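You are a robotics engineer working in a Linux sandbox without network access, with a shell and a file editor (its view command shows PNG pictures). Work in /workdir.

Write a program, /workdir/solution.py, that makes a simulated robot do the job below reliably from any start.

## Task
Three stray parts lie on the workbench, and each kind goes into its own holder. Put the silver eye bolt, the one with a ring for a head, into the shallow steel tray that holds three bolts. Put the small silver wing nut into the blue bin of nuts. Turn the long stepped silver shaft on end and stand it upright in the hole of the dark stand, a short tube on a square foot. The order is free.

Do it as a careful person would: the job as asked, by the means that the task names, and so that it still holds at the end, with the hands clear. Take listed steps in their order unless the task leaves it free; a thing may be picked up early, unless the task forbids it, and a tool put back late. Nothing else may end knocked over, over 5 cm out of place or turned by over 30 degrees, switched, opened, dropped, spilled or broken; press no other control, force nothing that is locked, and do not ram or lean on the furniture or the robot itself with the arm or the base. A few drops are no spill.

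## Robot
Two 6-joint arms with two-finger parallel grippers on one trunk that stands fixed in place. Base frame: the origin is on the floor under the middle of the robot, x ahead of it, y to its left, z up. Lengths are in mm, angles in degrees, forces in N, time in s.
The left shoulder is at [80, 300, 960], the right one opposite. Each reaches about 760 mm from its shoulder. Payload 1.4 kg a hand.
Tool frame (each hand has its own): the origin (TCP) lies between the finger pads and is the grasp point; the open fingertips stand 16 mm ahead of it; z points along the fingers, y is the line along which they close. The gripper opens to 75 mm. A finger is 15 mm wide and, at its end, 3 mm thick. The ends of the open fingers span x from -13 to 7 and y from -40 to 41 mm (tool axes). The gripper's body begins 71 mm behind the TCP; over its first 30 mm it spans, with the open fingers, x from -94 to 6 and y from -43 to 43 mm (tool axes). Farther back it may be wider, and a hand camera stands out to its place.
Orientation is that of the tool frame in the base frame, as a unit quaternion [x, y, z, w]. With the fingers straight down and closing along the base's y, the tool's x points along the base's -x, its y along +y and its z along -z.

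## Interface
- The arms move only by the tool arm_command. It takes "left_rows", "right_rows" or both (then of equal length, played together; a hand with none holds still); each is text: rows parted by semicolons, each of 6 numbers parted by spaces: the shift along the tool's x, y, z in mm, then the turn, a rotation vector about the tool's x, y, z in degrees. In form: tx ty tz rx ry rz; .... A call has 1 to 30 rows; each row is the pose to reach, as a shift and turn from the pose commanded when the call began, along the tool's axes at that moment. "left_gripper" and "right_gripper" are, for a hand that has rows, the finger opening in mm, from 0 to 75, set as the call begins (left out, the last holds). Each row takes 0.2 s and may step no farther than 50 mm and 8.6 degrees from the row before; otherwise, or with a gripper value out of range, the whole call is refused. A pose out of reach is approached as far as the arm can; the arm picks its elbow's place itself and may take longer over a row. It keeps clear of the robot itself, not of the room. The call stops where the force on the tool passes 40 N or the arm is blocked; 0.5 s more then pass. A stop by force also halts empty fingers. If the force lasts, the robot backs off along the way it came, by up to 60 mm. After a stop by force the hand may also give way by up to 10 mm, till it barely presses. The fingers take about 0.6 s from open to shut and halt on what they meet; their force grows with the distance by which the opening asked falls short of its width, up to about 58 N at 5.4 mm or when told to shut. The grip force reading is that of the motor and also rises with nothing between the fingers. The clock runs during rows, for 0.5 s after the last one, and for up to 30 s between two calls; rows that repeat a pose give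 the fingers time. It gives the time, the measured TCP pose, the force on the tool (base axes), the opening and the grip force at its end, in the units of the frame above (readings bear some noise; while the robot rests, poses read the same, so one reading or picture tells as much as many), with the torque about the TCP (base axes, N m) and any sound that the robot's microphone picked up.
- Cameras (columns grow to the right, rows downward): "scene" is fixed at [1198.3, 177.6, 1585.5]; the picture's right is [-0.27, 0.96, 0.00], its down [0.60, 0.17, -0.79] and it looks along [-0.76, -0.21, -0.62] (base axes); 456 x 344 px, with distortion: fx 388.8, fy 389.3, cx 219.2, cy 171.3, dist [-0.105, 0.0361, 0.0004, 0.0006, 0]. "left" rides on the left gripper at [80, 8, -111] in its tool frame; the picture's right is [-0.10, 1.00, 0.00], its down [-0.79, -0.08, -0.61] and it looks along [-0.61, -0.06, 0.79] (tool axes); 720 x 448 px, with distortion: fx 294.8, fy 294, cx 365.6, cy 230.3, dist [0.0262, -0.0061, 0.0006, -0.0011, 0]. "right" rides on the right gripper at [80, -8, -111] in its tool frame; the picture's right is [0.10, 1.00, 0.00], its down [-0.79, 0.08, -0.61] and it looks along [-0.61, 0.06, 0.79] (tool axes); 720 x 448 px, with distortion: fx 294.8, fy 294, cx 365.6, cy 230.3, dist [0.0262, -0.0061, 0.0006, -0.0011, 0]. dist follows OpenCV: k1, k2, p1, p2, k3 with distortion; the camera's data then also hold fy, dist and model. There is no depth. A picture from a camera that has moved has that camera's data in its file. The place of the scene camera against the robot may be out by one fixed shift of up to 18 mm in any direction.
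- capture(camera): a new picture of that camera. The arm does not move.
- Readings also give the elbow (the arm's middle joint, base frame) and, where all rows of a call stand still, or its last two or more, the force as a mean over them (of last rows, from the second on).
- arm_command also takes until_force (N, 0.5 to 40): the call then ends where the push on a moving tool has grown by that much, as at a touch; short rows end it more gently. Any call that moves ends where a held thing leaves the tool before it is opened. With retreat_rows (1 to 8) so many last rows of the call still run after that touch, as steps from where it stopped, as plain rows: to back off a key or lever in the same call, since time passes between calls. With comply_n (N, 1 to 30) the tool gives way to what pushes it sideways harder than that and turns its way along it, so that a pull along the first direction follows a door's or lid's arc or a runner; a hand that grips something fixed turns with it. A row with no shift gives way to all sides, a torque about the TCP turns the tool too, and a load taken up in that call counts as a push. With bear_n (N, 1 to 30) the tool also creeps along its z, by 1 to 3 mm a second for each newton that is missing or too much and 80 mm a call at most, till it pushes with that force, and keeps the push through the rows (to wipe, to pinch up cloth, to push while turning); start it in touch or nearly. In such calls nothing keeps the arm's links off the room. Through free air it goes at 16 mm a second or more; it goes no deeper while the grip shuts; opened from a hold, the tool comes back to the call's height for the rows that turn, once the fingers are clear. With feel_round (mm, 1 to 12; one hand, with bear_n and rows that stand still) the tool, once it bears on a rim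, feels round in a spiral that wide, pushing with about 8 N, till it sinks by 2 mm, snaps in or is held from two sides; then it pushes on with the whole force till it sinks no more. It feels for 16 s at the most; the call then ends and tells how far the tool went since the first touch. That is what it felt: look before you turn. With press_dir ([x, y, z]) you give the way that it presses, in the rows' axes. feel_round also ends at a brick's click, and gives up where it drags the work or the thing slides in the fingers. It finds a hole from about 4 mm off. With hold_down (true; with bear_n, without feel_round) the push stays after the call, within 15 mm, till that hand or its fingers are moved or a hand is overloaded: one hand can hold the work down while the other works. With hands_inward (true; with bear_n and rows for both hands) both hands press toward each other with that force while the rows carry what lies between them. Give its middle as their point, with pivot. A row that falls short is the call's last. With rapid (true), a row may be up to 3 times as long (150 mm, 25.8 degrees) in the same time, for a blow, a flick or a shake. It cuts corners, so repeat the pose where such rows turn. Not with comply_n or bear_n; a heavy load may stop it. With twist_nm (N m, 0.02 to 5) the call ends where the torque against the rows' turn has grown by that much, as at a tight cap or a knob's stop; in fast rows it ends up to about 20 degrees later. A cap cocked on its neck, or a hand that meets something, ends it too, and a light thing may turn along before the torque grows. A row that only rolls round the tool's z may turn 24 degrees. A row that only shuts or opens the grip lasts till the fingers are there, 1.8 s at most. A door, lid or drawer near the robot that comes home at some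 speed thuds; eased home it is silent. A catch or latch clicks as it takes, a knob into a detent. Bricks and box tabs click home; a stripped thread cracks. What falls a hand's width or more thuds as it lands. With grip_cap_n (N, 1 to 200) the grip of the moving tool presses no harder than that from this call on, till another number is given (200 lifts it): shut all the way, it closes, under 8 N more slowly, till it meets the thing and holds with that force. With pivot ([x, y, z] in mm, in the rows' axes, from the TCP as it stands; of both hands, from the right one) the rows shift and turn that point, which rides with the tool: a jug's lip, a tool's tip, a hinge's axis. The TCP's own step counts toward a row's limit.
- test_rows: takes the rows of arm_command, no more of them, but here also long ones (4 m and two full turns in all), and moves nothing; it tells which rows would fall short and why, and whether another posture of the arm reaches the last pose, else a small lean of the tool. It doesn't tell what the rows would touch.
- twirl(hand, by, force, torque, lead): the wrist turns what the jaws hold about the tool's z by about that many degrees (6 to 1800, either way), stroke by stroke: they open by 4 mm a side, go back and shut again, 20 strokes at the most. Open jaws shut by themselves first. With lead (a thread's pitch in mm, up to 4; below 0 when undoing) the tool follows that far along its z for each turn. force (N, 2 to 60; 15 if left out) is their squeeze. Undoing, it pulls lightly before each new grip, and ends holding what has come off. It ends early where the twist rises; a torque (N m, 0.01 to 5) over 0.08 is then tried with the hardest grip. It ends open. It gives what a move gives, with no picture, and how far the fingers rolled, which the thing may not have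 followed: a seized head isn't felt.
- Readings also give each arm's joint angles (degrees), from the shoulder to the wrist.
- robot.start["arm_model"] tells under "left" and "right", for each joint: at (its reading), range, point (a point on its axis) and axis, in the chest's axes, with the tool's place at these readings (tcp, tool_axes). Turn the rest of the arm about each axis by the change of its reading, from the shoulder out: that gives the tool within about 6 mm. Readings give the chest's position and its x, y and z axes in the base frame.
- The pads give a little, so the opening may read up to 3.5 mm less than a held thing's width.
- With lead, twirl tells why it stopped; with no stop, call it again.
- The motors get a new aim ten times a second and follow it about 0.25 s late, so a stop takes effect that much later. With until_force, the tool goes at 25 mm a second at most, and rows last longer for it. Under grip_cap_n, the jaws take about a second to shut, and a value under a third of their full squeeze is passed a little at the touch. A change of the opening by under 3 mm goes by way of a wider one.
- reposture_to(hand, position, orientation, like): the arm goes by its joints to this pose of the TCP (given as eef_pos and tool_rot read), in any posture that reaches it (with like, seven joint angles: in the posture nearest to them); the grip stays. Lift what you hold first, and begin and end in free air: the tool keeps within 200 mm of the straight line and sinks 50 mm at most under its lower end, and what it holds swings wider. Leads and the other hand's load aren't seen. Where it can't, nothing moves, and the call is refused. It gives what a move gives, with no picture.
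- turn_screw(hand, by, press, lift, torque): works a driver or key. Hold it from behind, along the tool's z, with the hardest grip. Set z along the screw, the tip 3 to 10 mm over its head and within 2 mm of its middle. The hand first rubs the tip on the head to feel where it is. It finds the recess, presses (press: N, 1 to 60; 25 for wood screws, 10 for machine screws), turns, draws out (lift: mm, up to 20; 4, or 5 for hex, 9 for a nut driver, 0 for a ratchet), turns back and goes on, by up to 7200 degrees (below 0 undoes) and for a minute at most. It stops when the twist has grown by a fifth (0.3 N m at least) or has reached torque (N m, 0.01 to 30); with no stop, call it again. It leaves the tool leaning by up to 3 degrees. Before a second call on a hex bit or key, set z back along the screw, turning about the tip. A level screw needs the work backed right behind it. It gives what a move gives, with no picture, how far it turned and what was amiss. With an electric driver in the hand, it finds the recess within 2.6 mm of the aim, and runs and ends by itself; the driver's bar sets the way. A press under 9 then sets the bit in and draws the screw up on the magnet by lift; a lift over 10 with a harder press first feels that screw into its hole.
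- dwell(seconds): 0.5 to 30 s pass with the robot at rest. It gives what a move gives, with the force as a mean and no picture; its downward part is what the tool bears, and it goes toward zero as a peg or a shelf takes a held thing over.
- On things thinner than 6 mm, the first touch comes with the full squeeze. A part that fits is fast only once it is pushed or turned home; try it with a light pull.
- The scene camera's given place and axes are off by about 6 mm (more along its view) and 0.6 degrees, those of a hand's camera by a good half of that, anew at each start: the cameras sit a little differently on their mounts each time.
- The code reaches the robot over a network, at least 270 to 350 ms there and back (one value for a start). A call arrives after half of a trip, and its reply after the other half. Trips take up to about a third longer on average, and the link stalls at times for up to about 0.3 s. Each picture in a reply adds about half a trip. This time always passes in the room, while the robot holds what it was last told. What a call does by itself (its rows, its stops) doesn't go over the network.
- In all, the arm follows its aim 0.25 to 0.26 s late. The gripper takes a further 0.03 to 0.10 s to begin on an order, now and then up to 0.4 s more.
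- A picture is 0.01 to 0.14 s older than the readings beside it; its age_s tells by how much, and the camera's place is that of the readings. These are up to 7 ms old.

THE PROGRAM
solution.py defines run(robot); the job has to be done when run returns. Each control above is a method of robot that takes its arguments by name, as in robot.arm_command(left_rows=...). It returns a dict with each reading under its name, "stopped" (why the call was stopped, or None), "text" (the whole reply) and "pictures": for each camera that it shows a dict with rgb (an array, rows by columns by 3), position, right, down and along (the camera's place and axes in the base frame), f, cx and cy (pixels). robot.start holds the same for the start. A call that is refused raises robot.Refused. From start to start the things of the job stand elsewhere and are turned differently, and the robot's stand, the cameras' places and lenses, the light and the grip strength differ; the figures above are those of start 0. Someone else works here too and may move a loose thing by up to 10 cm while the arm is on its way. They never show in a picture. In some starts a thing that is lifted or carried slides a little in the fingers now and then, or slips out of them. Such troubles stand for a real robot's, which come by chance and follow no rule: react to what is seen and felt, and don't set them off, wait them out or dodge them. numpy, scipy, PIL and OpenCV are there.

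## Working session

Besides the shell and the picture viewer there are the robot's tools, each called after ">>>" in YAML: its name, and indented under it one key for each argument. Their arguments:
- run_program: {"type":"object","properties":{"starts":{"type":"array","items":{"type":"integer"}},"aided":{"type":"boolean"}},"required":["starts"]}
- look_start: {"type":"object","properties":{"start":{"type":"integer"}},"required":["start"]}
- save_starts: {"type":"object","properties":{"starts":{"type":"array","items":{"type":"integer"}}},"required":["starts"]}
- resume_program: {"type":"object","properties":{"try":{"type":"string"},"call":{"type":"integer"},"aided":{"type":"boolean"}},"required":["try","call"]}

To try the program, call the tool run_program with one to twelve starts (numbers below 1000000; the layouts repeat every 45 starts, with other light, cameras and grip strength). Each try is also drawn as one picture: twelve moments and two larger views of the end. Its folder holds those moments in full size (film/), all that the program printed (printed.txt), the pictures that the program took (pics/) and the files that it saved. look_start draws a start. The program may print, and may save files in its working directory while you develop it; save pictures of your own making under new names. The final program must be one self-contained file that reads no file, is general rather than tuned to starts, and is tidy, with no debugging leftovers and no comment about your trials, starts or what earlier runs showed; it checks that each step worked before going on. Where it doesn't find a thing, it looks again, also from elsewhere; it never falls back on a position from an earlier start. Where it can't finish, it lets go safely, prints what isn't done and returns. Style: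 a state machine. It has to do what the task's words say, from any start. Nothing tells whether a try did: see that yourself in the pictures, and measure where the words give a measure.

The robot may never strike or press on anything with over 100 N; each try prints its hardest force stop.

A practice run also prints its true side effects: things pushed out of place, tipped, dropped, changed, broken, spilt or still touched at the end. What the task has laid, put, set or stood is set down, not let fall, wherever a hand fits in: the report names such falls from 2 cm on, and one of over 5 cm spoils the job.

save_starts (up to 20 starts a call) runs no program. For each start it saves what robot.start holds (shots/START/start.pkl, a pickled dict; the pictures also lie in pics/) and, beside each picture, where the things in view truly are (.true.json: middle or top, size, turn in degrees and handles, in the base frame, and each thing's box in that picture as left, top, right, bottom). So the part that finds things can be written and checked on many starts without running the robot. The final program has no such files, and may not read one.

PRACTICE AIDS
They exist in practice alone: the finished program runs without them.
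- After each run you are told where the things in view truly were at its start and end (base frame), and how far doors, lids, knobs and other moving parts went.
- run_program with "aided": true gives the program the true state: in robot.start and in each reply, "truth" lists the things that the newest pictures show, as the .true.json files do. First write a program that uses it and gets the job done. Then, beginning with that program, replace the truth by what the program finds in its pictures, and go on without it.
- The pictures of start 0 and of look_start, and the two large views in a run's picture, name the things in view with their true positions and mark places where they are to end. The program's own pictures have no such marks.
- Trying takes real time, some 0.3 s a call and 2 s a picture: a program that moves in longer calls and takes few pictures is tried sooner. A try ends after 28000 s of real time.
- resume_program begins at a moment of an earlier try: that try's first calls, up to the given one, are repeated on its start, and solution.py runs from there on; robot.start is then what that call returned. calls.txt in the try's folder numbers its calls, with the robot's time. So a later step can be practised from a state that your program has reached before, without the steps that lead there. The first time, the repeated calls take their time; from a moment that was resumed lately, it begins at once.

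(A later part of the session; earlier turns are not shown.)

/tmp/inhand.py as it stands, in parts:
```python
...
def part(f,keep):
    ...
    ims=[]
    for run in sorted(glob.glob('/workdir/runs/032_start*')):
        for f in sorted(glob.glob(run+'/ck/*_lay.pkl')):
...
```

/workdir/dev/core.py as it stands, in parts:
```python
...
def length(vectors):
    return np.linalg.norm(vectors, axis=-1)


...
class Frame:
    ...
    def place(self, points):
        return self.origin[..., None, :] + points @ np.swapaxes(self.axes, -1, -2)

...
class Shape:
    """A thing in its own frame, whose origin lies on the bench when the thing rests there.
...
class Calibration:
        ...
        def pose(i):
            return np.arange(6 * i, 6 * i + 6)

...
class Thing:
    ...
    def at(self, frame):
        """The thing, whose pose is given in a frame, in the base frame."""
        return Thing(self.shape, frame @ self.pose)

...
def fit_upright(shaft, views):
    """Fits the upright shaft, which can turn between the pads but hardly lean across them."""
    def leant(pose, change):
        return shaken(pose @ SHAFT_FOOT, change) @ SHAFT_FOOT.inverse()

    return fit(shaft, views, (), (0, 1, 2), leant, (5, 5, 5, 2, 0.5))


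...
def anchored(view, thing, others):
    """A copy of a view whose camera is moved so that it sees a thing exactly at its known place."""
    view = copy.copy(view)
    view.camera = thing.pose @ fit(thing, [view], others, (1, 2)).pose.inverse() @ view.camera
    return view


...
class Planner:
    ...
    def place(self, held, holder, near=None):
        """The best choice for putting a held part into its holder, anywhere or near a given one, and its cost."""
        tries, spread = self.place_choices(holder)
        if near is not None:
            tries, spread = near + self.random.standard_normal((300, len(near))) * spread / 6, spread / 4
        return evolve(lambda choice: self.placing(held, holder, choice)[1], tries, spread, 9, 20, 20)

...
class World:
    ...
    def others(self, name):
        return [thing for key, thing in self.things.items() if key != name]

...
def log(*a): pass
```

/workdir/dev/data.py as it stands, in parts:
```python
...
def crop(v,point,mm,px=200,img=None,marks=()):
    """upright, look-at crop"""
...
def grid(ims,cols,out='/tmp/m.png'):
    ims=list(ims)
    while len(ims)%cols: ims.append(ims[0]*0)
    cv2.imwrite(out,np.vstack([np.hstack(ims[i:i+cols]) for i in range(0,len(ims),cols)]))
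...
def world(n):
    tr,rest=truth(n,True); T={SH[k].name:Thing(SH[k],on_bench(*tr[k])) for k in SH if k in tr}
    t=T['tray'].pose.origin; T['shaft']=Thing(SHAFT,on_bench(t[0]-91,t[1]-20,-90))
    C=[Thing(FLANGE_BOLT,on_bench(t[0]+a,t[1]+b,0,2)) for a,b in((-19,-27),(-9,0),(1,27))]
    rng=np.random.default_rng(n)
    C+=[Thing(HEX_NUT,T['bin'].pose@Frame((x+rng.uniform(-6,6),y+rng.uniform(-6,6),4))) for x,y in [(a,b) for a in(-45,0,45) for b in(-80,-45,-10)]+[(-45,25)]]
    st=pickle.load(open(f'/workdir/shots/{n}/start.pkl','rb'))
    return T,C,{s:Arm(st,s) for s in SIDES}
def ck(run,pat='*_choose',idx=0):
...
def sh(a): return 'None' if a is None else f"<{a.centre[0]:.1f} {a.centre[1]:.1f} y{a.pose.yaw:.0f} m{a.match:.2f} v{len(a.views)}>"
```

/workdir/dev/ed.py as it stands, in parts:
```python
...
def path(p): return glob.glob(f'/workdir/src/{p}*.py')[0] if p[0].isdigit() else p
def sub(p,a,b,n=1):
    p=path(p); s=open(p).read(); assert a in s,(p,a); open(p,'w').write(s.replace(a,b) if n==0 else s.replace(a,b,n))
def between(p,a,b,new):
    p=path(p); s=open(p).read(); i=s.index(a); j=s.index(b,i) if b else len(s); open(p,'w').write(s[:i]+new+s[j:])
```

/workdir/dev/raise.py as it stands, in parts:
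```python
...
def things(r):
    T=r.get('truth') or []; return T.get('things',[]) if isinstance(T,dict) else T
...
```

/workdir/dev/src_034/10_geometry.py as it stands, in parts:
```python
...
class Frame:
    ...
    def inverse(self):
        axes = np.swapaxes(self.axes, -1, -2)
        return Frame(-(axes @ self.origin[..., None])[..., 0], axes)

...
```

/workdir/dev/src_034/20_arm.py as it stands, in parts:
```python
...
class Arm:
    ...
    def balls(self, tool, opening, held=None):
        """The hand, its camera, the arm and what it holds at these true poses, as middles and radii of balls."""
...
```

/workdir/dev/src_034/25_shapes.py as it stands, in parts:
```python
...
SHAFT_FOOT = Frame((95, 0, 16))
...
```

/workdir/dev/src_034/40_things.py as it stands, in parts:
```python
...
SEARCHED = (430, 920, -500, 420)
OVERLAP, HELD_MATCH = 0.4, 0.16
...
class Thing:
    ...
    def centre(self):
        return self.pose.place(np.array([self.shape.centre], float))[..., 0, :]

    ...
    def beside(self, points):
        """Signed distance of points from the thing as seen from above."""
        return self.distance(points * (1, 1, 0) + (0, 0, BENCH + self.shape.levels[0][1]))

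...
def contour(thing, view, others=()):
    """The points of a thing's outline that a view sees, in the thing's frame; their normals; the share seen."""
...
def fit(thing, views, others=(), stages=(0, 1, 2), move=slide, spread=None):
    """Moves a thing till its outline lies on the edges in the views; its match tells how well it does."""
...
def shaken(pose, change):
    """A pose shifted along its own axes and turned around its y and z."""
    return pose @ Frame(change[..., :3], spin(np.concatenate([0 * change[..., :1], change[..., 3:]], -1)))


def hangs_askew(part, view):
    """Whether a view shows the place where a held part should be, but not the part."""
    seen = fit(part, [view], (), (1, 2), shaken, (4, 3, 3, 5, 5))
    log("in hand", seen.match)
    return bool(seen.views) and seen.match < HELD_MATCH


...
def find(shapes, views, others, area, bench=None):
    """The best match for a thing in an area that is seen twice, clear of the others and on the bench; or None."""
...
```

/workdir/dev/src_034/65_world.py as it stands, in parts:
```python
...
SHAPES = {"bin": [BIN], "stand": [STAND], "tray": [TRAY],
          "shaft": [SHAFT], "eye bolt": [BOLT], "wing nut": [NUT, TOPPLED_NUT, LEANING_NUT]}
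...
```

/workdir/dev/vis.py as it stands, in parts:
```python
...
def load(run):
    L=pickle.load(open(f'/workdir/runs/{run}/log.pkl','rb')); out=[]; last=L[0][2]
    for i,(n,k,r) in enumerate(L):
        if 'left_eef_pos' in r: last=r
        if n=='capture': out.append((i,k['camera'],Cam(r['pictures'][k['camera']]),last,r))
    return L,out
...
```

```bash
cd /workdir && cat build.py dev/ed.py dev/py; cat dev/data.py | head -60; nproc; ls runs | tail -30 | tr '\n' ' '; cat dev/falsefind.py
```

```text
import glob,sys,re
text='\n\n'.join(open(f).read().strip('\n')+'\n' for f in sorted(glob.glob('/workdir/src/*.py')))
open('/workdir/dev/core.py','w').write(text+'\n\ndef log(*a): pass\n')
if 'final' in sys.argv: open('/workdir/solution.py','w').write(re.sub(r'(?m)^ *log\(.*\n','',text))
else: open('/workdir/solution.py','w').write(text+open('/workdir/dev/tail.py').read())
import glob
def path(p): return glob.glob(f'/workdir/src/{p}*.py')[0] if p[0].isdigit() else p
def sub(p,a,b,n=1):
    p=path(p); s=open(p).read(); assert a in s,(p,a); open(p,'w').write(s.replace(a,b) if n==0 else s.replace(a,b,n))
def between(p,a,b,new):
    p=path(p); s=open(p).read(); i=s.index(a); j=s.index(b,i) if b else len(s); open(p,'w').write(s[:i]+new+s[j:])
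#!/bin/bash
PYTHONPATH=/workdir/dev:$PYTHONPATH OMP_NUM_THREADS=1 OPENBLAS_NUM_THREADS=1 exec python "$@"
import sys,pickle,json,os,glob,time; sys.path.insert(0,'/workdir/dev')
from core import *
np.set_printoptions(precision=1,suppress=True,linewidth=200)
NAMES={'eye bolt':'bolt','wing nut':'nut','layshaft':'shaft','bolt tray':'tray','parts bin':'bin','shaft stand':'stand'}
def truth(n,all=False):
    out={}; rest=[]
    for f in sorted(glob.glob(f'/workdir/shots/{n%45}/pics/*.true.json')):
        for t in json.load(open(f))['things']:
            if t['name'] in NAMES: out[NAMES[t['name']]]=(*t['centre'][:2],t['yaw'])
            else: rest.append(t)
    if 'shaft' in out: out['shaft']=(out['shaft'][0],out['shaft'][1],-90)
    return (out,rest) if all else out
def survey(run,upto=None,verbose=False):
    L=pickle.load(open(f'/workdir/runs/{run}/log.pkl','rb')); st=L[0][2]
    arms={s:Arm(st,s) for s in SIDES}; pic=st['pictures']['scene']; cal=Calibration(arms.values(),View(pic,camera_frame(pic))); last=st; views=[cal.scene]
    for n,k,r in L[1:upto]:
        if n!='capture':
            if 'left_eef_pos' in r: last=r
            continue
        c=k['camera']
        if c=='scene': views.append(View(r['pictures'][c],cal.scene.camera)); continue
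        a=arms[c]; q=a.joints(a.read(last)); v=View(r['pictures'][c],a.true_tool(q)@a.seat(),a,q); t=time.time(); cal.add(v,last[c+'_gripper_width']>74); views.append(v)
        if verbose: print(c,v.tied,round(time.time()-t,1))
    for v in views:
        if v.arm is None: v.camera=cal.scene.camera
        elif not v.tied: v.camera=v.arm.true_tool(v.q)@v.arm.seat()
    return cal,views
def cached(run):
    f=f'/tmp/cache_{run}.pkl'
    if not os.path.exists(f):
        cal,views=survey(run); pickle.dump([(v.arm.side if v.arm else 'scene',dict(rgb=v.rgb,f=v.focal[0],fy=v.focal[1],cx=v.middle[0],cy=v.middle[1],dist=v.lens),v.camera.origin.copy(),v.camera.axes.copy(),v.tied,v.arm,v.q) for v in views],open(f,'wb'))
    out=[]
    for s,p,o,a,t,arm,q in pickle.load(open(f,'rb')):
        v=View(p,Frame(o,a),arm,q,[arm.balls(Frame(o,a)@arm.seat().inverse(),75)] if arm else []); v.tied=t; v.name=s; out.append(v)
    return out
def crop(v,point,mm,px=200,img=None,marks=()):
    """upright, look-at crop"""
    z=np.array(point)-v.camera.origin; d=length(z); z=z/d; x=np.cross(z,UP); x/=length(x); y=np.cross(z,x)
    g=(np.arange(px)-px/2+.5)*mm/px; P=point+g[None,:,None]*x+g[:,None,None]*y
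    im=cv2.remap(v.rgb if img is None else img,v.project(P).astype(np.float32),None,cv2.INTER_CUBIC); im=np.ascontiguousarray(im[...,::-1])
    for pts,col in marks:
        r=np.reshape(pts,(-1,3))-v.camera.origin; u=np.c_[r@x,r@y]/(r@z)[:,None]*d*px/mm+px/2
        for a,b in u: cv2.circle(im,(int(a),int(b)),1 if px>250 else 0,col,-1)
    return im
def sees(v,p):
    u=v.project(np.array(p,float)); return 5<u[0]<v.size[0]-5 and 5<u[1]<(v.size[1]-5 if v.arm is None else 300)
def grid(ims,cols,out='/tmp/m.png'):
    ims=list(ims)
    while len(ims)%cols: ims.append(ims[0]*0)
    cv2.imwrite(out,np.vstack([np.hstack(ims[i:i+cols]) for i in range(0,len(ims),cols)]))
SH=dict(bin=BIN,stand=STAND,tray=TRAY,shaft=SHAFT,bolt=BOLT,nut=NUT)
def found(n): return {k:Thing(s,Frame(*p)) for (k,s),p in zip(SH.items(),pickle.load(open('/tmp/found.pkl','rb'))[n])}
def world(n):
    tr,rest=truth(n,True); T={SH[k].name:Thing(SH[k],on_bench(*tr[k])) for k in SH if k in tr}
    t=T['tray'].pose.origin; T['shaft']=Thing(SHAFT,on_bench(t[0]-91,t[1]-20,-90))
    C=[Thing(FLANGE_BOLT,on_bench(t[0]+a,t[1]+b,0,2)) for a,b in((-19,-27),(-9,0),(1,27))]
    rng=np.random.default_rng(n)
    C+=[Thing(HEX_NUT,T['bin'].pose@Frame((x+rng.uniform(-6,6),y+rng.uniform(-6,6),4))) for x,y in [(a,b) for a in(-45,0,45) for b in(-80,-45,-10)]+[(-45,25)]]
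    st=pickle.load(open(f'/workdir/shots/{n}/start.pkl','rb'))
    return T,C,{s:Arm(st,s) for s in SIDES}
2
030_start94 030_start95 031_start43 031_start44 031_start91 032_start100 032_start101 032_start107 032_start152 032_start43 032_start44 032_start71 032_start91 032_start96 032_start97 032_start98 032_start99 033_start99 034_start102 034_start103 034_start104 034_start105 034_start106 034_start108 034_start109 034_start110 034_start111 034_start112 034_start43 034_start88 from data import *
def depth(t,others):
    m,r=t.balls
    return min((o.beside(m)-r).min() for o in others)
for r in sys.argv[1:]:
    j=ck(r,'*_choose',0); w=j.world; views=w.views[:9]
    for n in('eye bolt','wing nut'):
        others=list(w.things.values()); t=w.things[n]
        found=[(fit(th,views,(),(0,1)),s) for shape in SHAPES[n] for th,s in candidates(shape,views,others,SEARCHED)]
        found=[(fit(th,views,others,(1,2)),s) for th,s in sorted(found,key=lambda p:-p[0].match-.3*p[1])[:6] if w.bench.margin(th.centre[None,None])>0]
        found.sort(key=lambda p:-p[0].match)
        own=[s for th,s in candidates(t.shape,views,w.others(n),np.repeat(t.centre[:2],2)+(-70,70,-70,70),2)]
        print(r,n[:4],f'true m{t.match:.2f} s{own[0]:.2f} d{depth(t,w.others(n)):.0f} |',*[f'm{th.match:.2f} s{s:.2f} d{depth(th,others):.0f};' for th,s in found[:3]],flush=True)
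```

```bash
cd /workdir && cat > dev/hidevar.py <<'E'
from inhand import *
import core
old=core.Shape.hides
def mk(k):
    def hides(self, points, eye):
        hidden = np.zeros(points.shape[:-1], bool)
        for frame, half, radius in self.solids:
            inner = half - np.minimum(half / 2, 1)
            start, ray = (points - frame.origin) @ frame.axes, (eye - points) @ frame.axes + 1e-9
            enter, leave = (-np.sign(ray) * inner - start) / ray, (np.sign(ray) * inner - start) / ray
            if radius:
                speed = length(ray[..., :2])[..., None]
                middle = -(start * ray)[..., :2].sum(-1, keepdims=True) / speed ** 2
                aside = length((start + ray * middle)[..., :2])[..., None]
                span = np.sqrt(np.maximum((inner[0] - k * radius) ** 2 - aside ** 2, 0)) / speed
                enter[..., :2], leave[..., :2] = middle - span, middle + span
            hidden |= np.maximum(enter.max(-1), 0) < np.minimum(leave.min(-1), 1)
        return hidden
    return hides
VAR={'old':old,'k0':mk(0.0),'k.1':mk(0.1)}
def truth_at(L,n):
    K={}
    for m in range(n,n-8,-1):
        TT=L[m][2].get('truth') or []; TT=TT.get('things') if isinstance(TT,dict) else TT
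        for t in TT: K.setdefault(t['name'],t)
    return K
if __name__=='__main__':
  E={k:[] for k in VAR}
  for run in sorted(sum([glob.glob(f'/workdir/runs/{r}_start*') for r in sys.argv[1:]],[])):
    fs=sorted(glob.glob(run+'/ck/*_insert.pkl'))
    if not fs: continue
    L=pickle.load(open(run+'/log.pkl','rb')); states=sorted(os.path.basename(f) for f in glob.glob(run+'/ck/*.pkl'))
    for f in fs:
        n=int(os.path.basename(f)[:3]); j=part(f,3); K=truth_at(L,n)
        if 'layshaft' not in K: continue
        s,st=K['layshaft'],K['shaft stand']; t=np.array(s['centre'])-np.r_[st['centre'][:2],860]
        stand=j.world.things['stand']; out=[]
        for k,h in VAR.items():
            core.Shape.hides=h
            views=[anchored(v,stand,j.world.others('stand')) for v in j.world.views[-3:]]
            est=fit_upright(j.hand.held.at(j.hand.tool),views); est=fit_upright(est,views)
            e=est.pose.place(np.array([[0,0,16.]]))[0]-stand.pose.origin-t
            E[k].append(np.r_[e,est.match]); out.append(f'{k} {e} m{est.match:.2f} lean{np.degrees(est.pose.axes[:2,0])}')
        print(run[14:],n,j.hand.side[0],'tilt',s['tilt'],*out,[x for x in states if int(x[:3])>n][0][4:-4],flush=True)
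  for k in E: print(k,'rms',np.sqrt((np.array(E[k])**2).mean(0)).round(2).tolist(),'median',np.median(abs(np.array(E[k])),0).round(2).tolist())
E
time dev/py dev/hidevar.py 034
```

```text
034_start102 156 l tilt 1 old [-0.2 -0.2 -0.4] m0.34 lean[ 0.3 -0.1] k0 [-0.5 -0.  -0.4] m0.34 lean[ 0.2 -0.2] k.1 [-0.2 -0.  -0.4] m0.34 lean[ 0.2 -0.1] stand
034_start103 175 l tilt 0 old [ 0.3  0.8 -0.5] m0.25 lean[-0.2 -0.7] k0 [-0.   1.  -0.5] m0.28 lean[-0.2 -0.7] k.1 [ 0.1  0.9 -0.6] m0.26 lean[-0.2 -0.6] stand
034_start104 149 l tilt 1 old [-0.2  0.6 -1.2] m0.32 lean[ 0.8 -0. ] k0 [-0.1  0.5 -0.9] m0.33 lean[ 0.7 -0. ] k.1 [-0.1  0.5 -0.9] m0.31 lean[ 0.7 -0. ] stand
034_start105 156 l tilt 1 old [1.6 5.1 1.7] m0.27 lean[0.7 0.3] k0 [0.9 0.7 3.9] m0.27 lean[0.9 0.2] k.1 [1.9 6.4 1.8] m0.23 lean[ 0.7 -0.2] align
034_start105 201 l tilt 0 old [ 0.5  5.4 -3.7] m0.26 lean[ 0.2 -0.1] k0 [-0.3  0.2 -1.5] m0.27 lean[0.3 0.1] k.1 [-0.3  0.4 -1.5] m0.26 lean[0.1 0. ] sight
034_start105 240 l tilt 0 old [-0.6 -1.3  0.3] m0.26 lean[-0.1  0.6] k0 [-0.9 -1.   0.3] m0.27 lean[0.1 0.4] k.1 [-2.1 -0.4  0.5] m0.27 lean[ 0.8 -0.2] stand
034_start106 174 l tilt 1 old [ 0.3 -0.5 -0.5] m0.33 lean[0.  0.2] k0 [ 0.2 -0.4 -0.5] m0.35 lean[-0.  0.] k.1 [ 0.3 -0.3 -0.5] m0.33 lean[0.  0.1] stand
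034_start108 219 l tilt 1 old [ 0.6 -0.1 -1.6] m0.29 lean[-0.7 -0.1] k0 [ 0.9  0.2 -1.6] m0.30 lean[-1.  -0.5] k.1 [ 0.7  0.  -1.5] m0.29 lean[-0.9 -0.3] stand
034_start109 187 l tilt 4 old [0.1 0.2 0.3] m0.26 lean[ 3.9 -1.1] k0 [0.1 0.4 0.2] m0.27 lean[ 3.7 -1.4] k.1 [-0.   0.3  0.4] m0.25 lean[ 3.7 -1.3] stand
034_start110 156 l tilt 0 old [-0.  -0.3 -0. ] m0.33 lean[0.2 0.3] k0 [-0.1 -0.4  0. ] m0.34 lean[0.1 0.4] k.1 [-0.  -0.4 -0. ] m0.32 lean[0.2 0.4] stand
034_start111 206 l tilt 0 old [-0.9  0.  -1.3] m0.24 lean[-0.2 -0.5] k0 [-0.9 -0.1 -1.4] m0.27 lean[-0.2 -0.3] k.1 [-0.9 -0.1 -1.6] m0.25 lean[-0.3 -0.3] stand
034_start112 214 l tilt 1 old [ 0.  -0.5 -0.2] m0.28 lean[-0.8  0.7] k0 [-0.1 -0.1 -0.4] m0.30 lean[-0.8  0.7] k.1 [-0.  -0.1 -0.5] m0.29 lean[-0.8  0.6] align
034_start112 273 l tilt 0 old [ 0.9  2.5 -1.3] m0.27 lean[ 1.2 -0.1] k0 [ 0.   0.4 -0.2] m0.27 lean[ 0.4 -0.3] k.1 [ 0.   0.4 -0.2] m0.25 lean[0.5 0. ] stand
034_start43 234 l tilt 0 old [-0.2  0.3 -3.3] m0.28 lean[0.3 1.1] k0 [-0.1 -0.1 -3.1] m0.29 lean[0.4 0.9] k.1 [-0.1  0.1 -3.2] m0.27 lean[0.4 0.8] align
034_start43 275 l tilt 1 old [-0.5  0.5 -0.8] m0.26 lean[1. 0.] k0 [-0.6 -0.1 -0.8] m0.29 lean[ 1.  -0.6] k.1 [-0.6 -0.  -0.9] m0.27 lean[ 0.9 -0.6] stand
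034_start88 220 l tilt 1 old [ 0.5  0.5 -1.9] m0.27 lean[0.3 0.3] k0 [ 0.5  0.2 -1.8] m0.28 lean[ 0.3 -0.1] k.1 [ 0.5  0.3 -1.8] m0.26 lean[0.3 0. ] align
034_start88 277 l tilt 3 old [-0.   3.8 -1.7] m0.26 lean[0.8 0.4] k0 [-0.   3.7 -1.7] m0.27 lean[0.9 0.3] k.1 [-0.1  3.6 -1.7] m0.25 lean[0.8 0.3] sight
034_start88 344 l tilt 3 old [ 0.3  2.9 -2. ] m0.25 lean[ 0.8 -0.2] k0 [-0.2 -1.4 -0.1] m0.27 lean[ 0.7 -1.4] k.1 [-0.1 -1.3 -0.2] m0.26 lean[ 0.7 -1.7] align
034_start88 377 l tilt 3 old [ 0.5  4.1 -0.2] m0.26 lean[ 0.4 -0. ] k0 [-0.2 -1.2  0.2] m0.27 lean[ 0.5 -1.6] k.1 [-0.3 -1.2  0.2] m0.25 lean[ 0.5 -1.4] sight
034_start88 450 l tilt 0 old [ 0.2 -0.  -1. ] m0.27 lean[0.  0.2] k0 [ 0.1 -0.  -1. ] m0.28 lean[-0.1  0.3] k.1 [ 0.3  0.1 -1.1] m0.26 lean[0.1 0.2] align
034_start88 486 l tilt 1 old [-0.   0.2 -0.9] m0.28 lean[ 0.1 -0.4] k0 [-0.1  0.2 -0.9] m0.28 lean[ 0.1 -0.5] k.1 [ 0.   0.3 -0.9] m0.26 lean[ 0.2 -0.5] stand
old rms [0.54, 2.24, 1.53, 0.28] median [0.29, 0.5, 1.03, 0.27]
k0 rms [0.45, 1.0, 1.42, 0.29] median [0.16, 0.35, 0.78, 0.28]
k.1 rms [0.71, 1.69, 1.22, 0.28] median [0.18, 0.31, 0.87, 0.26]
real	0m13.969s
user	0m13.171s
sys	0m0.603s
```

```bash
cd /workdir && time dev/py dev/hidevar.py 032 | cut -c1-200 | awk '{ if ($0 ~ /rms/) print; else print $1,$2,$3,$4,$5,$6,$7,$8,$9,$10,"|",$0 ~ /k0/ ? substr($0,index($0,"k0"),28) : "", $NF}'; sed -n 60,100p dev/data.py
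```

```text
032_start100 224 l tilt 0 old [ 2.1 1.3 -0.8] | k0 [ 2.6  1.6 -0.7] m0.27 le align
032_start100 252 l tilt 1 old [ 0.4 -0.1 -0.3] | k0 [ 0.3 -0.2 -0.4] m0.29 le stand
032_start101 157 l tilt 1 old [ 0.6 0.5 -2.4] | k0 [ 0.6  0.7 -2.4] m0.27 le align
032_start101 219 l tilt 3 old [ 2.5 1.7 -0.9] | k0 [1.4 1.1 0.2] m0.23 lean[ align
032_start101 276 l tilt 3 old [ 2.2 1.7 -0.3] | k0 [ 2.   1.4 -0.2] m0.26 le stand
032_start107 189 l tilt 14 old [ 0.6 0.8 -0.8] | k0 [ 0.5  0.7 -0.8] m0.27 le stand
032_start152 227 l tilt 13 old [-0.2 -0.9 0.2] m0.26 | k0 [-0.3 -0.8  0.2] m0.28 le stand
032_start43 258 l tilt 1 old [ 0.6 2.3 -1.5] | k0 [ 0.4  2.1 -1.6] m0.26 le align
032_start43 315 l tilt 2 old [ 0.1 0.8 -1.1] | k0 [ 0.3  0.8 -1.1] m0.30 le align
032_start43 371 l tilt 2 old [ 0.8 1.2 -3. | k0 [ 0.7  0.8 -2.9] m0.28 le align
032_start43 404 l tilt 2 old [ 0.8 1.5 -1.4] | k0 [ 0.7  1.2 -1.4] m0.27 le align
032_start43 429 l tilt 1 old [ 0.6 1.9 -1.8] | k0 [ 0.6  1.5 -1.7] m0.27 le align
032_start43 454 l tilt 2 old [ 0.3 0.9 -1.1] | k0 [ 0.6  0.8 -1. ] m0.28 le put_back
032_start43 597 l tilt 1 old [-0.3 -0.3 -0.7] m0.28 | k0 [-0.3 -0.3 -0.7] m0.28 le align
032_start43 659 l tilt 1 old [ 0.3 -0.3 -2.8] | k0 [ 0.5 -0.3 -2.8] m0.28 le align
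032_start43 719 l tilt 2 old [ 0.6 -0.4 -2. | k0 [ 0.5 -0.3 -2.2] m0.27 le align
032_start43 766 l tilt 2 old [ 0.5 0.1 -1.8] | k0 [ 0.6  0.5 -1.9] m0.27 le align
032_start43 825 l tilt 2 old [-0.4 0. -1.3] m0.28 | k0 [-0.1  0.2 -1.5] m0.29 le align
032_start43 874 l tilt 1 old [ 0.4 -1. -0.4] | k0 [ 0.9 -0.7 -0.5] m0.28 le put_back
032_start44 244 l tilt 2 old [-0.5 0.3 0.2] m0.25 | k0 [1.3 0.8 0.3] m0.24 lean[ align
032_start44 280 l tilt 2 old [ 0.9 -0.6 0.2] | k0 [ 0.6 -0.7  0.2] m0.25 le stand
032_start71 249 l tilt 1 old [ 0.3 -0.3 -1.5] | k0 [-0.3 -0.2 -1.2] m0.26 le align
032_start71 285 l tilt 0 old [-0. 0.9 -2.4] m0.25 | k0 [ 0.2 -0.8 -1.7] m0.27 le align
032_start71 339 l tilt 1 old [-0.7 0.5 -1.7] m0.25 | k0 [ 0.4  0.  -1.4] m0.26 le stand
032_start91 187 l tilt 0 old [-0.9 -1.3 -2. ] | k0 [-1.  -1.3 -2. ] m0.27 le stand
032_start96 209 l tilt 1 old [ 0.7 -0.5 0.3] | k0 [ 0.8 -0.5  0.3] m0.29 le stand
032_start97 194 l tilt 0 old [ 0.3 -0.1 -1.1] | k0 [ 0.2 -0.2 -2.1] m0.28 le align
032_start97 228 l tilt 0 old [-0.1 -0.1 -1.3] m0.30 | k0 [-0.  -0.1 -1.2] m0.31 le align
032_start97 250 l tilt 0 old [ 0.5 0. -1.3] | k0 [ 0.4 -0.3 -1.3] m0.29 le align
032_start97 274 l tilt 0 old [-0.3 0. -0.7] m0.30 | k0 [-0.2  0.1 -0.7] m0.32 le stand
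032_start98 202 l tilt 1 old [-1.1 -2. -0.8] m0.25 | k0 [-1.1 -1.9 -0.6] m0.27 le stand
032_start99 228 l tilt 1 old [ 0.5 -0.1 1.3] | k0 [0.2 0.1 1.5] m0.27 lean[ align
032_start99 265 l tilt 0 old [-0.3 -0.7 -1.9] m0.27 | k0 [-0.3 -0.7 -1.8] m0.29 le align
032_start99 298 l tilt 0 old [1.1 0.1 0. ] | k0 [ 0.8  0.2 -0. ] m0.29 le stand
old rms [0.87, 0.97, 1.44, 0.27] median [0.51, 0.56, 1.19, 0.26]
k0 rms [0.83, 0.89, 1.43, 0.28] median [0.5, 0.66, 1.23, 0.27]
k.1 rms [0.78, 0.9, 1.43, 0.26] median [0.44, 0.62, 1.21, 0.26]
    return T,C,{s:Arm(st,s) for s in SIDES}
def ck(run,pat='*_choose',idx=0):
    import core
    f=sorted(glob.glob(f'/workdir/runs/{run}/ck/{pat}.pkl'))[idx]; d=dict(vars(core)); d.update({'P:'+k:v for k,v in PINCHES.items()}); d['PROXY']=None
    class U(pickle.Unpickler):
        def persistent_load(s,k): return np.load(k)['arr_0'] if k.startswith('/') else d[k]
    j=U(open(f,'rb')).load()[0]
    if not hasattr(j.world.bench,'edge'):
        k=U(open(sorted(glob.glob(f'/workdir/runs/{run}/ck/*_choose.pkl'))[0],'rb')).load()[0]
        j.world.bench=Bench(k.world.views[:9],k.world.things.values())
    return j
def sh(a): return 'None' if a is None else f"<{a.centre[0]:.1f} {a.centre[1]:.1f} y{a.pose.yaw:.0f} m{a.match:.2f} v{len(a.views)}>"
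real	0m19.592s
user	0m18.025s
sys	0m1.188s
```

```bash
cd /workdir && cat > dev/hidevar2.py <<'E'
from hidevar import *
R={k:{} for k in VAR}
for run in sorted(sum([glob.glob(f'/workdir/runs/{r}_start*') for r in sys.argv[1:]],[])):
    fs=sorted(glob.glob(run+'/ck/*_choose.pkl'))
    if not fs: continue
    j=part(fs[0],99); w=j.world
    L=pickle.load(open(run+'/log.pkl','rb')); K=truth_at(L,int(os.path.basename(fs[0])[:3])); 
    T0=L[0][2].get('truth'); T0=T0.get('things') if isinstance(T0,dict) else T0
    for t in T0: K.setdefault(t['name'],t)
    out=[]
    for n in('eye bolt','wing nut','shaft','stand'):
        if n not in w.things: continue
        t=w.things[n]; s=n[:5]
        for k,h in VAR.items():
            core.Shape.hides=h
            f=fit(t,t.views,w.others(n),(1,2)); R[k].setdefault(n,[]).append(np.r_[f.match,f.centre-t.centre]); s+=f' {f.match:.2f}'
        out.append(s)
    print(run[14:],*out,sep=' | ',flush=True)
for k in R: print(k,{n:(np.mean(v,0)[0].round(3),np.min(v,0)[0].round(3),abs(np.array(v)[:,1:]).max().round(1)) for n,v in R[k].items()})
E
time dev/py dev/hidevar2.py 034
```

```text
034_start102 | eye b 0.44 0.41 0.44 | wing  0.33 0.33 0.33 | shaft 0.32 0.35 0.34 | stand 0.47 0.46 0.45
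034_start103 | eye b 0.45 0.47 0.47 | wing  0.33 0.34 0.33 | shaft 0.33 0.34 0.34 | stand 0.46 0.46 0.46
034_start104 | eye b 0.42 0.41 0.42 | wing  0.35 0.34 0.34 | shaft 0.34 0.36 0.35 | stand 0.46 0.45 0.45
034_start105 | eye b 0.45 0.44 0.45 | wing  0.34 0.35 0.34 | shaft 0.33 0.35 0.33 | stand 0.48 0.47 0.47
034_start106 | eye b 0.43 0.44 0.43 | wing  0.33 0.32 0.32 | shaft 0.31 0.36 0.36 | stand 0.47 0.48 0.47
034_start108 | eye b 0.41 0.42 0.42 | wing  0.30 0.30 0.29 | shaft 0.33 0.35 0.34 | stand 0.46 0.45 0.45
034_start109 | eye b 0.43 0.44 0.44 | wing  0.34 0.32 0.32 | shaft 0.33 0.34 0.34 | stand 0.47 0.46 0.46
034_start110 | eye b 0.38 0.39 0.38 | wing  0.30 0.31 0.30 | shaft 0.33 0.34 0.34 | stand 0.47 0.47 0.46
034_start111 | eye b 0.40 0.42 0.40 | wing  0.31 0.30 0.30 | shaft 0.32 0.35 0.33 | stand 0.46 0.46 0.45
034_start112 | eye b 0.44 0.44 0.44 | wing  0.31 0.32 0.31 | shaft 0.29 0.36 0.36 | stand 0.47 0.46 0.45
034_start43 | eye b 0.39 0.39 0.39 | wing  0.30 0.30 0.29 | shaft 0.29 0.34 0.34 | stand 0.46 0.45 0.45
034_start88 | eye b 0.39 0.42 0.40 | wing  0.31 0.31 0.30 | shaft 0.29 0.35 0.35 | stand 0.46 0.44 0.44
old {'eye bolt': (np.float64(0.42), np.float64(0.377), np.float64(0.1)), 'wing nut': (np.float64(0.321), np.float64(0.3), np.float64(0.1)), 'shaft': (np.float64(0.316), np.float64(0.287), np.float64(0.1)), 'stand': (np.float64(0.465), np.float64(0.459), np.float64(0.1))}
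k0 {'eye bolt': (np.float64(0.424), np.float64(0.393), np.float64(0.5)), 'wing nut': (np.float64(0.32), np.float64(0.296), np.float64(0.6)), 'shaft': (np.float64(0.351), np.float64(0.342), np.float64(0.1)), 'stand': (np.float64(0.459), np.float64(0.444), np.float64(0.1))}
k.1 {'eye bolt': (np.float64(0.423), np.float64(0.379), np.float64(0.2)), 'wing nut': (np.float64(0.313), np.float64(0.291), np.float64(0.4)), 'shaft': (np.float64(0.344), np.float64(0.333), np.float64(0.2)), 'stand': (np.float64(0.455), np.float64(0.441), np.float64(0.1))}
real	0m12.909s
user	0m12.107s
sys	0m0.599s
```

```bash
cd /workdir && dev/py - <<'E'
from ed import *
between('25','    def hides(self','    def toppled','''    def hides(self, points, eye):
        """Whether the solids stand between each point and the eye, all in the shape's frame."""
        hidden = np.zeros(points.shape[:-1], bool)
        for frame, half, radius in self.solids:
            inner = half - np.minimum(half / 2, 1)
            start, ray = (points - frame.origin) @ frame.axes, (eye - points) @ frame.axes + 1e-9
            enter, leave = (-np.sign(ray) * inner - start) / ray, (np.sign(ray) * inner - start) / ray
            if radius:
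                speed = length(ray[..., :2])[..., None]
                nearest = -(start * ray)[..., :2].sum(-1, keepdims=True) / speed ** 2
                aside = length((start + ray * nearest)[..., :2])[..., None]
                span = np.sqrt(np.maximum(inner[0] ** 2 - aside ** 2, 0)) / speed
                enter[..., :2], leave[..., :2] = nearest - span, nearest + span
            hidden |= np.maximum(enter.max(-1), 0) < np.minimum(leave.min(-1), 1)
        return hidden

''')
E
python build.py
cat > dev/leanvar.py <<'E'
from hidevar import *
def fu(shaft,views,sp):
    def leant(pose, change):
        return shaken(pose @ SHAFT_FOOT, change) @ SHAFT_FOOT.inverse()
    return fit(shaft, views, (), (0, 1, 2), leant, (5, 5, 5, 2, sp))
SP=(0.5,1.0,2.0); E={k:[] for k in SP}
for run in sorted(sum([glob.glob(f'/workdir/runs/{r}_start*') for r in sys.argv[1:]],[])):
    fs=sorted(glob.glob(run+'/ck/*_insert.pkl'))
    if not fs: continue
    L=pickle.load(open(run+'/log.pkl','rb'))
    for f in fs:
        n=int(os.path.basename(f)[:3]); j=part(f,3); K=truth_at(L,n)
        if 'layshaft' not in K: continue
        s,st=K['layshaft'],K['shaft stand']; t=np.array(s['centre'])-np.r_[st['centre'][:2],860]
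        stand=j.world.things['stand']; out=[]
        views=[anchored(v,stand,j.world.others('stand')) for v in j.world.views[-3:]]
        for k in SP:
            est=fu(j.hand.held.at(j.hand.tool),views,k); est=fu(est,views,k)
            e=est.pose.place(np.array([[0,0,16.]]))[0]-stand.pose.origin-t; tl=np.degrees(np.arccos(abs(est.pose.axes[2,0])))
            E[k].append(np.r_[e,est.match,tl-s['tilt']]); out.append(f'{e[:2]} t{tl:.1f} f{((est.pose@SHAFT_FOOT).origin-stand.pose.origin)[:2]}')
        if s['tilt']>=2: print(run[14:],n,'tilt',s['tilt'],*out,flush=True)
for k in E: print(k,'rms',np.sqrt((np.array(E[k])**2).mean(0)).round(2).tolist(),'median',np.median(abs(np.array(E[k])),0).round(2).tolist())
E
dev/py dev/leanvar.py 032 034; sed -i "s/runs\/032_start\*/runs\/03[24]_start*/" dev/inhand.py; dev/py dev/inhand.py
```

```text
032_start101 219 tilt 3 [1.4 1.1] t1.3 f[-0.5 -3.5] [0.8 0.9] t2.0 f[ 0.  -3.4] [0.8 1. ] t2.1 f[ 0.2 -3.4]
032_start101 276 tilt 3 [2.  1.4] t1.0 f[ 0.7 -0.7] [2.6 2.5] t1.1 f[ 0.4 -1.2] [2.3 1.9] t0.9 f[ 0.5 -0.9]
032_start107 189 tilt 14 [0.5 0.7] t13.5 f[ 0.3 -0.8] [0.4 0.4] t13.5 f[ 0.  -1.4] [0.4 0.6] t13.5 f[ 0.1 -1. ]
032_start152 227 tilt 13 [-0.3 -0.8] t12.8 f[-0.7  0.6] [-0.3 -0.7] t12.8 f[-0.6  0.8] [-0.4 -0.9] t12.7 f[-0.8  0.9]
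032_start43 315 tilt 2 [0.3 0.8] t1.8 f[4.3 0.6] [0.3 0.9] t1.8 f[4.3 0.4] [0.3 0.7] t1.8 f[4.3 0.4]
032_start43 371 tilt 2 [0.7 0.8] t1.6 f[2.4 0.8] [0.8 1.2] t1.6 f[2.4 0.9] [0.8 1. ] t1.6 f[2.4 0.6]
032_start43 404 tilt 2 [0.7 1.2] t1.9 f[2.9 1. ] [0.9 1.5] t2.0 f[3.1 1.2] [0.8 1.4] t2.2 f[3.4 2.2]
032_start43 454 tilt 2 [0.6 0.8] t1.8 f[ 2.5 -0.6] [0.6 1.3] t1.9 f[ 2.7 -0.7] [0.5 1. ] t2.0 f[ 2.8 -0.4]
032_start43 719 tilt 2 [ 0.5 -0.3] t1.9 f[ 3.7 -2. ] [ 0.5 -0.4] t2.0 f[ 3.7 -2. ] [ 0.5 -0.5] t2.1 f[ 3.8 -2.2]
032_start43 766 tilt 2 [0.6 0.5] t1.5 f[ 3.9 -2.5] [ 0.4 -0.1] t1.7 f[ 3.6 -3.8] [0.6 0.2] t1.7 f[ 3.5 -3.9]
032_start43 825 tilt 2 [-0.1  0.2] t1.7 f[ 2.7 -3.9] [-0.2 -0.1] t1.6 f[ 2.3 -4.4] [-0.1  0. ] t1.6 f[ 2.4 -4.3]
032_start44 244 tilt 2 [1.3 0.8] t0.8 f[1.7 1.6] [3.6 4.2] t2.6 f[2.  2.2] [3.6 4.2] t2.6 f[2.1 2.2]
032_start44 280 tilt 2 [ 0.6 -0.7] t1.1 f[ 0.  -0.5] [ 0.6 -0.9] t1.5 f[ 0.4 -0.1] [ 0.6 -0.9] t1.6 f[ 0.5 -0.1]
034_start109 187 tilt 4 [0.1 0.4] t4.0 f[0.2 0. ] [-0.2  0.1] t4.0 f[0.2 0.4] [-0.9 -1.3] t4.5 f[0.6 1.2]
034_start88 277 tilt 3 [-0.   3.7] t0.9 f[0.4 1.3] [-0.   3.6] t0.8 f[0.2 0.9] [-0.1  3.6] t0.8 f[0.1 1.1]
034_start88 344 tilt 3 [-0.2 -1.4] t1.5 f[ 0.9 -6.7] [ 0.  -0.8] t2.5 f[ 1.2 -7.7] [-0.1 -0.5] t3.1 f[ 0.6 -8.7]
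034_start88 377 tilt 3 [-0.2 -1.2] t1.7 f[-0.4 -6.9] [-0.1 -0.2] t3.0 f[-0.6 -8.2] [ 0.  -0.3] t3.1 f[-0.6 -8.5]
0.5 rms [0.71, 0.93, 1.43, 0.28, 0.73] median [0.39, 0.48, 1.0, 0.28, 0.39]
1.0 rms [0.87, 1.41, 1.36, 0.28, 0.62] median [0.37, 0.38, 1.06, 0.28, 0.39]
2.0 rms [1.14, 1.63, 1.43, 0.28, 0.92] median [0.43, 0.47, 1.09, 0.28, 0.43]
032_start100 035_lay.pkl 0.61 0.37 [ 3.4 -0.3 -0.2]
032_start101 046_lay.pkl 0.63 0.38 [ 3.6  0.1 -0.5]
032_start107 035_lay.pkl 0.67 0.36 [ 2.4 -0.2  0.5]
032_start152 055_lay.pkl 0.55 0.34 [ 2.1 -1.2  0.2]
032_start43 067_lay.pkl 0.69 0.2 [1.2 1.9 2.3]
032_start44 069_lay.pkl 0.54 0.36 [-0.4 -0.3  1.8]
032_start71 070_lay.pkl 0.67 0.32 [ 2.2 -2.8 -1.4]
032_start91 056_lay.pkl 0.38 0.39 [-0.7 -0.3  1.4]
032_start96 084_lay.pkl 0.52 0.32 [-0.   0.  -0.6]
032_start97 035_lay.pkl 0.51 0.43 [ 2.6 -0.3 -0.7]
032_start98 048_lay.pkl 0.56 0.37 [ 3.3  0.2 -0.6]
032_start99 114_lay.pkl 0.61 0.35 [ 1.5 -2.7 -0.3]
034_start102 035_lay.pkl 0.47 0.37 [-0.1  1.9 -2.1]
034_start103 035_lay.pkl 0.46 0.41 [ 0.6  0.1 -0.6]
034_start104 036_lay.pkl 0.53 0.27 [ 2.2 -2.6  0.4]
034_start105 037_lay.pkl 0.59 0.3 [-1.9 -2.2 -0.2]
034_start106 041_lay.pkl 0.61 0.34 [ 1.6 -1.7  0.2]
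034_start108 060_lay.pkl 0.7 0.34 [-0.8 -3.5  0.5]
034_start109 036_lay.pkl 0.41 0.33 [ 3.8 -0.8 -1.1]
034_start110 035_lay.pkl 0.61 0.39 [ 2.4 -0.2  0.2]
034_start111 035_lay.pkl 0.64 0.41 [ 2.7 -0.2  0.4]
034_start112 037_lay.pkl 0.66 0.36 [ 3.6 -1.  -0.3]
034_start43 068_lay.pkl 0.72 0.35 [ 0.8 -0.4 -0.1]
034_start88 058_lay.pkl 0.63 0.38 [ 2.7 -1.  -0.4]
```

```bash
cd /workdir && dev/py - <<'E'
from ed import *
sub('40','return bool(seen.views) and seen.match < HELD_MATCH','return bool(seen.views) and seen.match < 0.9 * part.shape.least_match')
E
python build.py; time dev/py dev/falsefind.py 034_start102 034_start103 034_start104 034_start105 034_start106 034_start108 034_start109 034_start110 034_start111 034_start112 034_start43 034_start88
```

```text
034_start102 eye  true m0.44 s0.83 d26 | m0.46 s0.37 d-6; m0.41 s0.38 d-6; m0.35 s0.39 d-6;
034_start102 wing true m0.33 s0.73 d25 | m0.28 s0.45 d-9; m0.24 s0.44 d-7; m0.20 s0.62 d-9;
034_start103 eye  true m0.46 s0.85 d51 | m0.39 s0.42 d-6; m0.35 s0.39 d-6; m0.32 s0.38 d-6;
034_start103 wing true m0.33 s0.82 d19 | m0.20 s0.49 d205; m0.19 s0.51 d-8; m0.13 s0.55 d194;
034_start104 eye  true m0.42 s0.77 d23 | m0.27 s0.38 d202; m0.25 s0.38 d201; m0.25 s0.37 d200;
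034_start104 wing true m0.35 s0.67 d21 | m0.25 s0.48 d-9; m0.19 s0.49 d205; m0.13 s0.54 d184;
034_start105 eye  true m0.45 s0.81 d60 | m0.39 s0.36 d106; m0.32 s0.44 d-5; m0.31 s0.41 d-5;
034_start105 wing true m0.34 s0.76 d21 | m0.22 s0.64 d-8; m0.21 s0.61 d-8; m0.17 s0.69 d-8;
034_start106 eye  true m0.43 s0.86 d36 | m0.42 s0.35 d-6; m0.31 s0.34 d-6; m0.28 s0.37 d-5;
034_start106 wing true m0.33 s0.76 d36 | m0.25 s0.58 d-2; m0.24 s0.55 d-2; m0.23 s0.57 d-2;
034_start108 eye  true m0.41 s0.76 d31 | m0.32 s0.43 d-5; m0.31 s0.41 d-5; m0.29 s0.47 d-5;
034_start108 wing true m0.30 s0.72 d29 | m0.25 s0.51 d-8; m0.13 s0.56 d-1; m0.12 s0.57 d-8;
034_start109 eye  true m0.43 s0.71 d28 | m0.29 s0.41 d-5; m0.23 s0.38 d-5; m0.23 s0.37 d-5;
034_start109 wing true m0.34 s0.79 d55 | m0.22 s0.56 d-8; m0.21 s0.60 d-8; m0.18 s0.52 d-1;
034_start110 eye  true m0.38 s0.78 d17 | m0.26 s0.37 d-5; m0.23 s0.38 d-5; m0.17 s0.34 d-5;
034_start110 wing true m0.31 s0.76 d80 | m0.19 s0.57 d-8; m0.19 s0.60 d-8; m0.07 s0.58 d-1;
034_start111 eye  true m0.40 s0.77 d17 | m0.28 s0.40 d-5; m0.28 s0.38 d-5; m0.27 s0.42 d-5;
034_start111 wing true m0.30 s0.77 d47 | m0.17 s0.54 d-8; m0.16 s0.63 d-5; m0.14 s0.59 d-8;
034_start112 eye  true m0.44 s0.84 d43 | m0.43 s0.42 d-6; m0.43 s0.41 d-6; m0.43 s0.39 d-6;
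034_start112 wing true m0.31 s0.72 d28 | m0.14 s0.51 d-11; m0.00 s0.50 d-1; m0.00 s0.50 d-6;
034_start43 eye  true m0.39 s0.74 d18 | m0.03 s0.36 d-6; m0.00 s0.37 d-6; m0.00 s0.36 d-6;
034_start43 wing true m0.30 s0.69 d40 | m0.24 s0.50 d-9; m0.20 s0.49 d-8; m0.17 s0.51 d1;
034_start88 eye  true m0.40 s0.75 d18 | m0.30 s0.37 d-5; m0.20 s0.37 d-5; m0.00 s0.39 d-6;
034_start88 wing true m0.31 s0.71 d40 | m0.22 s0.51 d4; m0.22 s0.46 d-9; m0.19 s0.52 d-8;
real	0m57.408s
user	0m57.333s
sys	0m0.386s
```

```bash
cd /workdir && cat > dev/falsefind2.py <<'E'
from data import *
ims=[]
for r in sys.argv[1:]:
    j=ck(r,'*_choose',0); w=j.world; views=w.views[:9]
    for n in('eye bolt','wing nut'):
        others=list(w.things.values()); t=w.things[n]
        f=find(SHAPES[n],views,others,SEARCHED,w.bench)
        if f is not None:
            o=min(others,key=lambda o:o.beside(f.balls[0]).min())
            print(r,n,sh(f),o.shape.name,np.mean(o.beside(f.balls[0])<0).round(2),o.beside(f.balls[0]).min().round(1),o.beside(f.centre[None]), o.pose.inverse().place(f.centre[None]),flush=True)
            for v in sorted(f.views,key=lambda v:length(v.camera.origin-f.centre))[:2]:
                ims.append(crop(v,f.centre,150,260,marks=[(f.pose.place(contour(f,v,others)[0]),(0,0,255))]))
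if ims: grid(ims[:24],6)
E
time dev/py dev/falsefind2.py 034_start102 034_start103 034_start104 034_start105 034_start106 034_start108 034_start109 034_start110 034_start111 034_start112 034_start43 034_start88
```

```text
034_start105 eye bolt <871.7 50.9 y77 m0.39 v9> stand 0.0 109.3 [132.2] [[172.2 -10.8   4. ]]
034_start106 wing nut <596.4 -154.4 y38 m0.25 v5> bin 0.17 -2.0 [9.1] [[83.1 77.6  7. ]]
real	0m54.496s
user	0m54.586s
sys	0m0.406s
```

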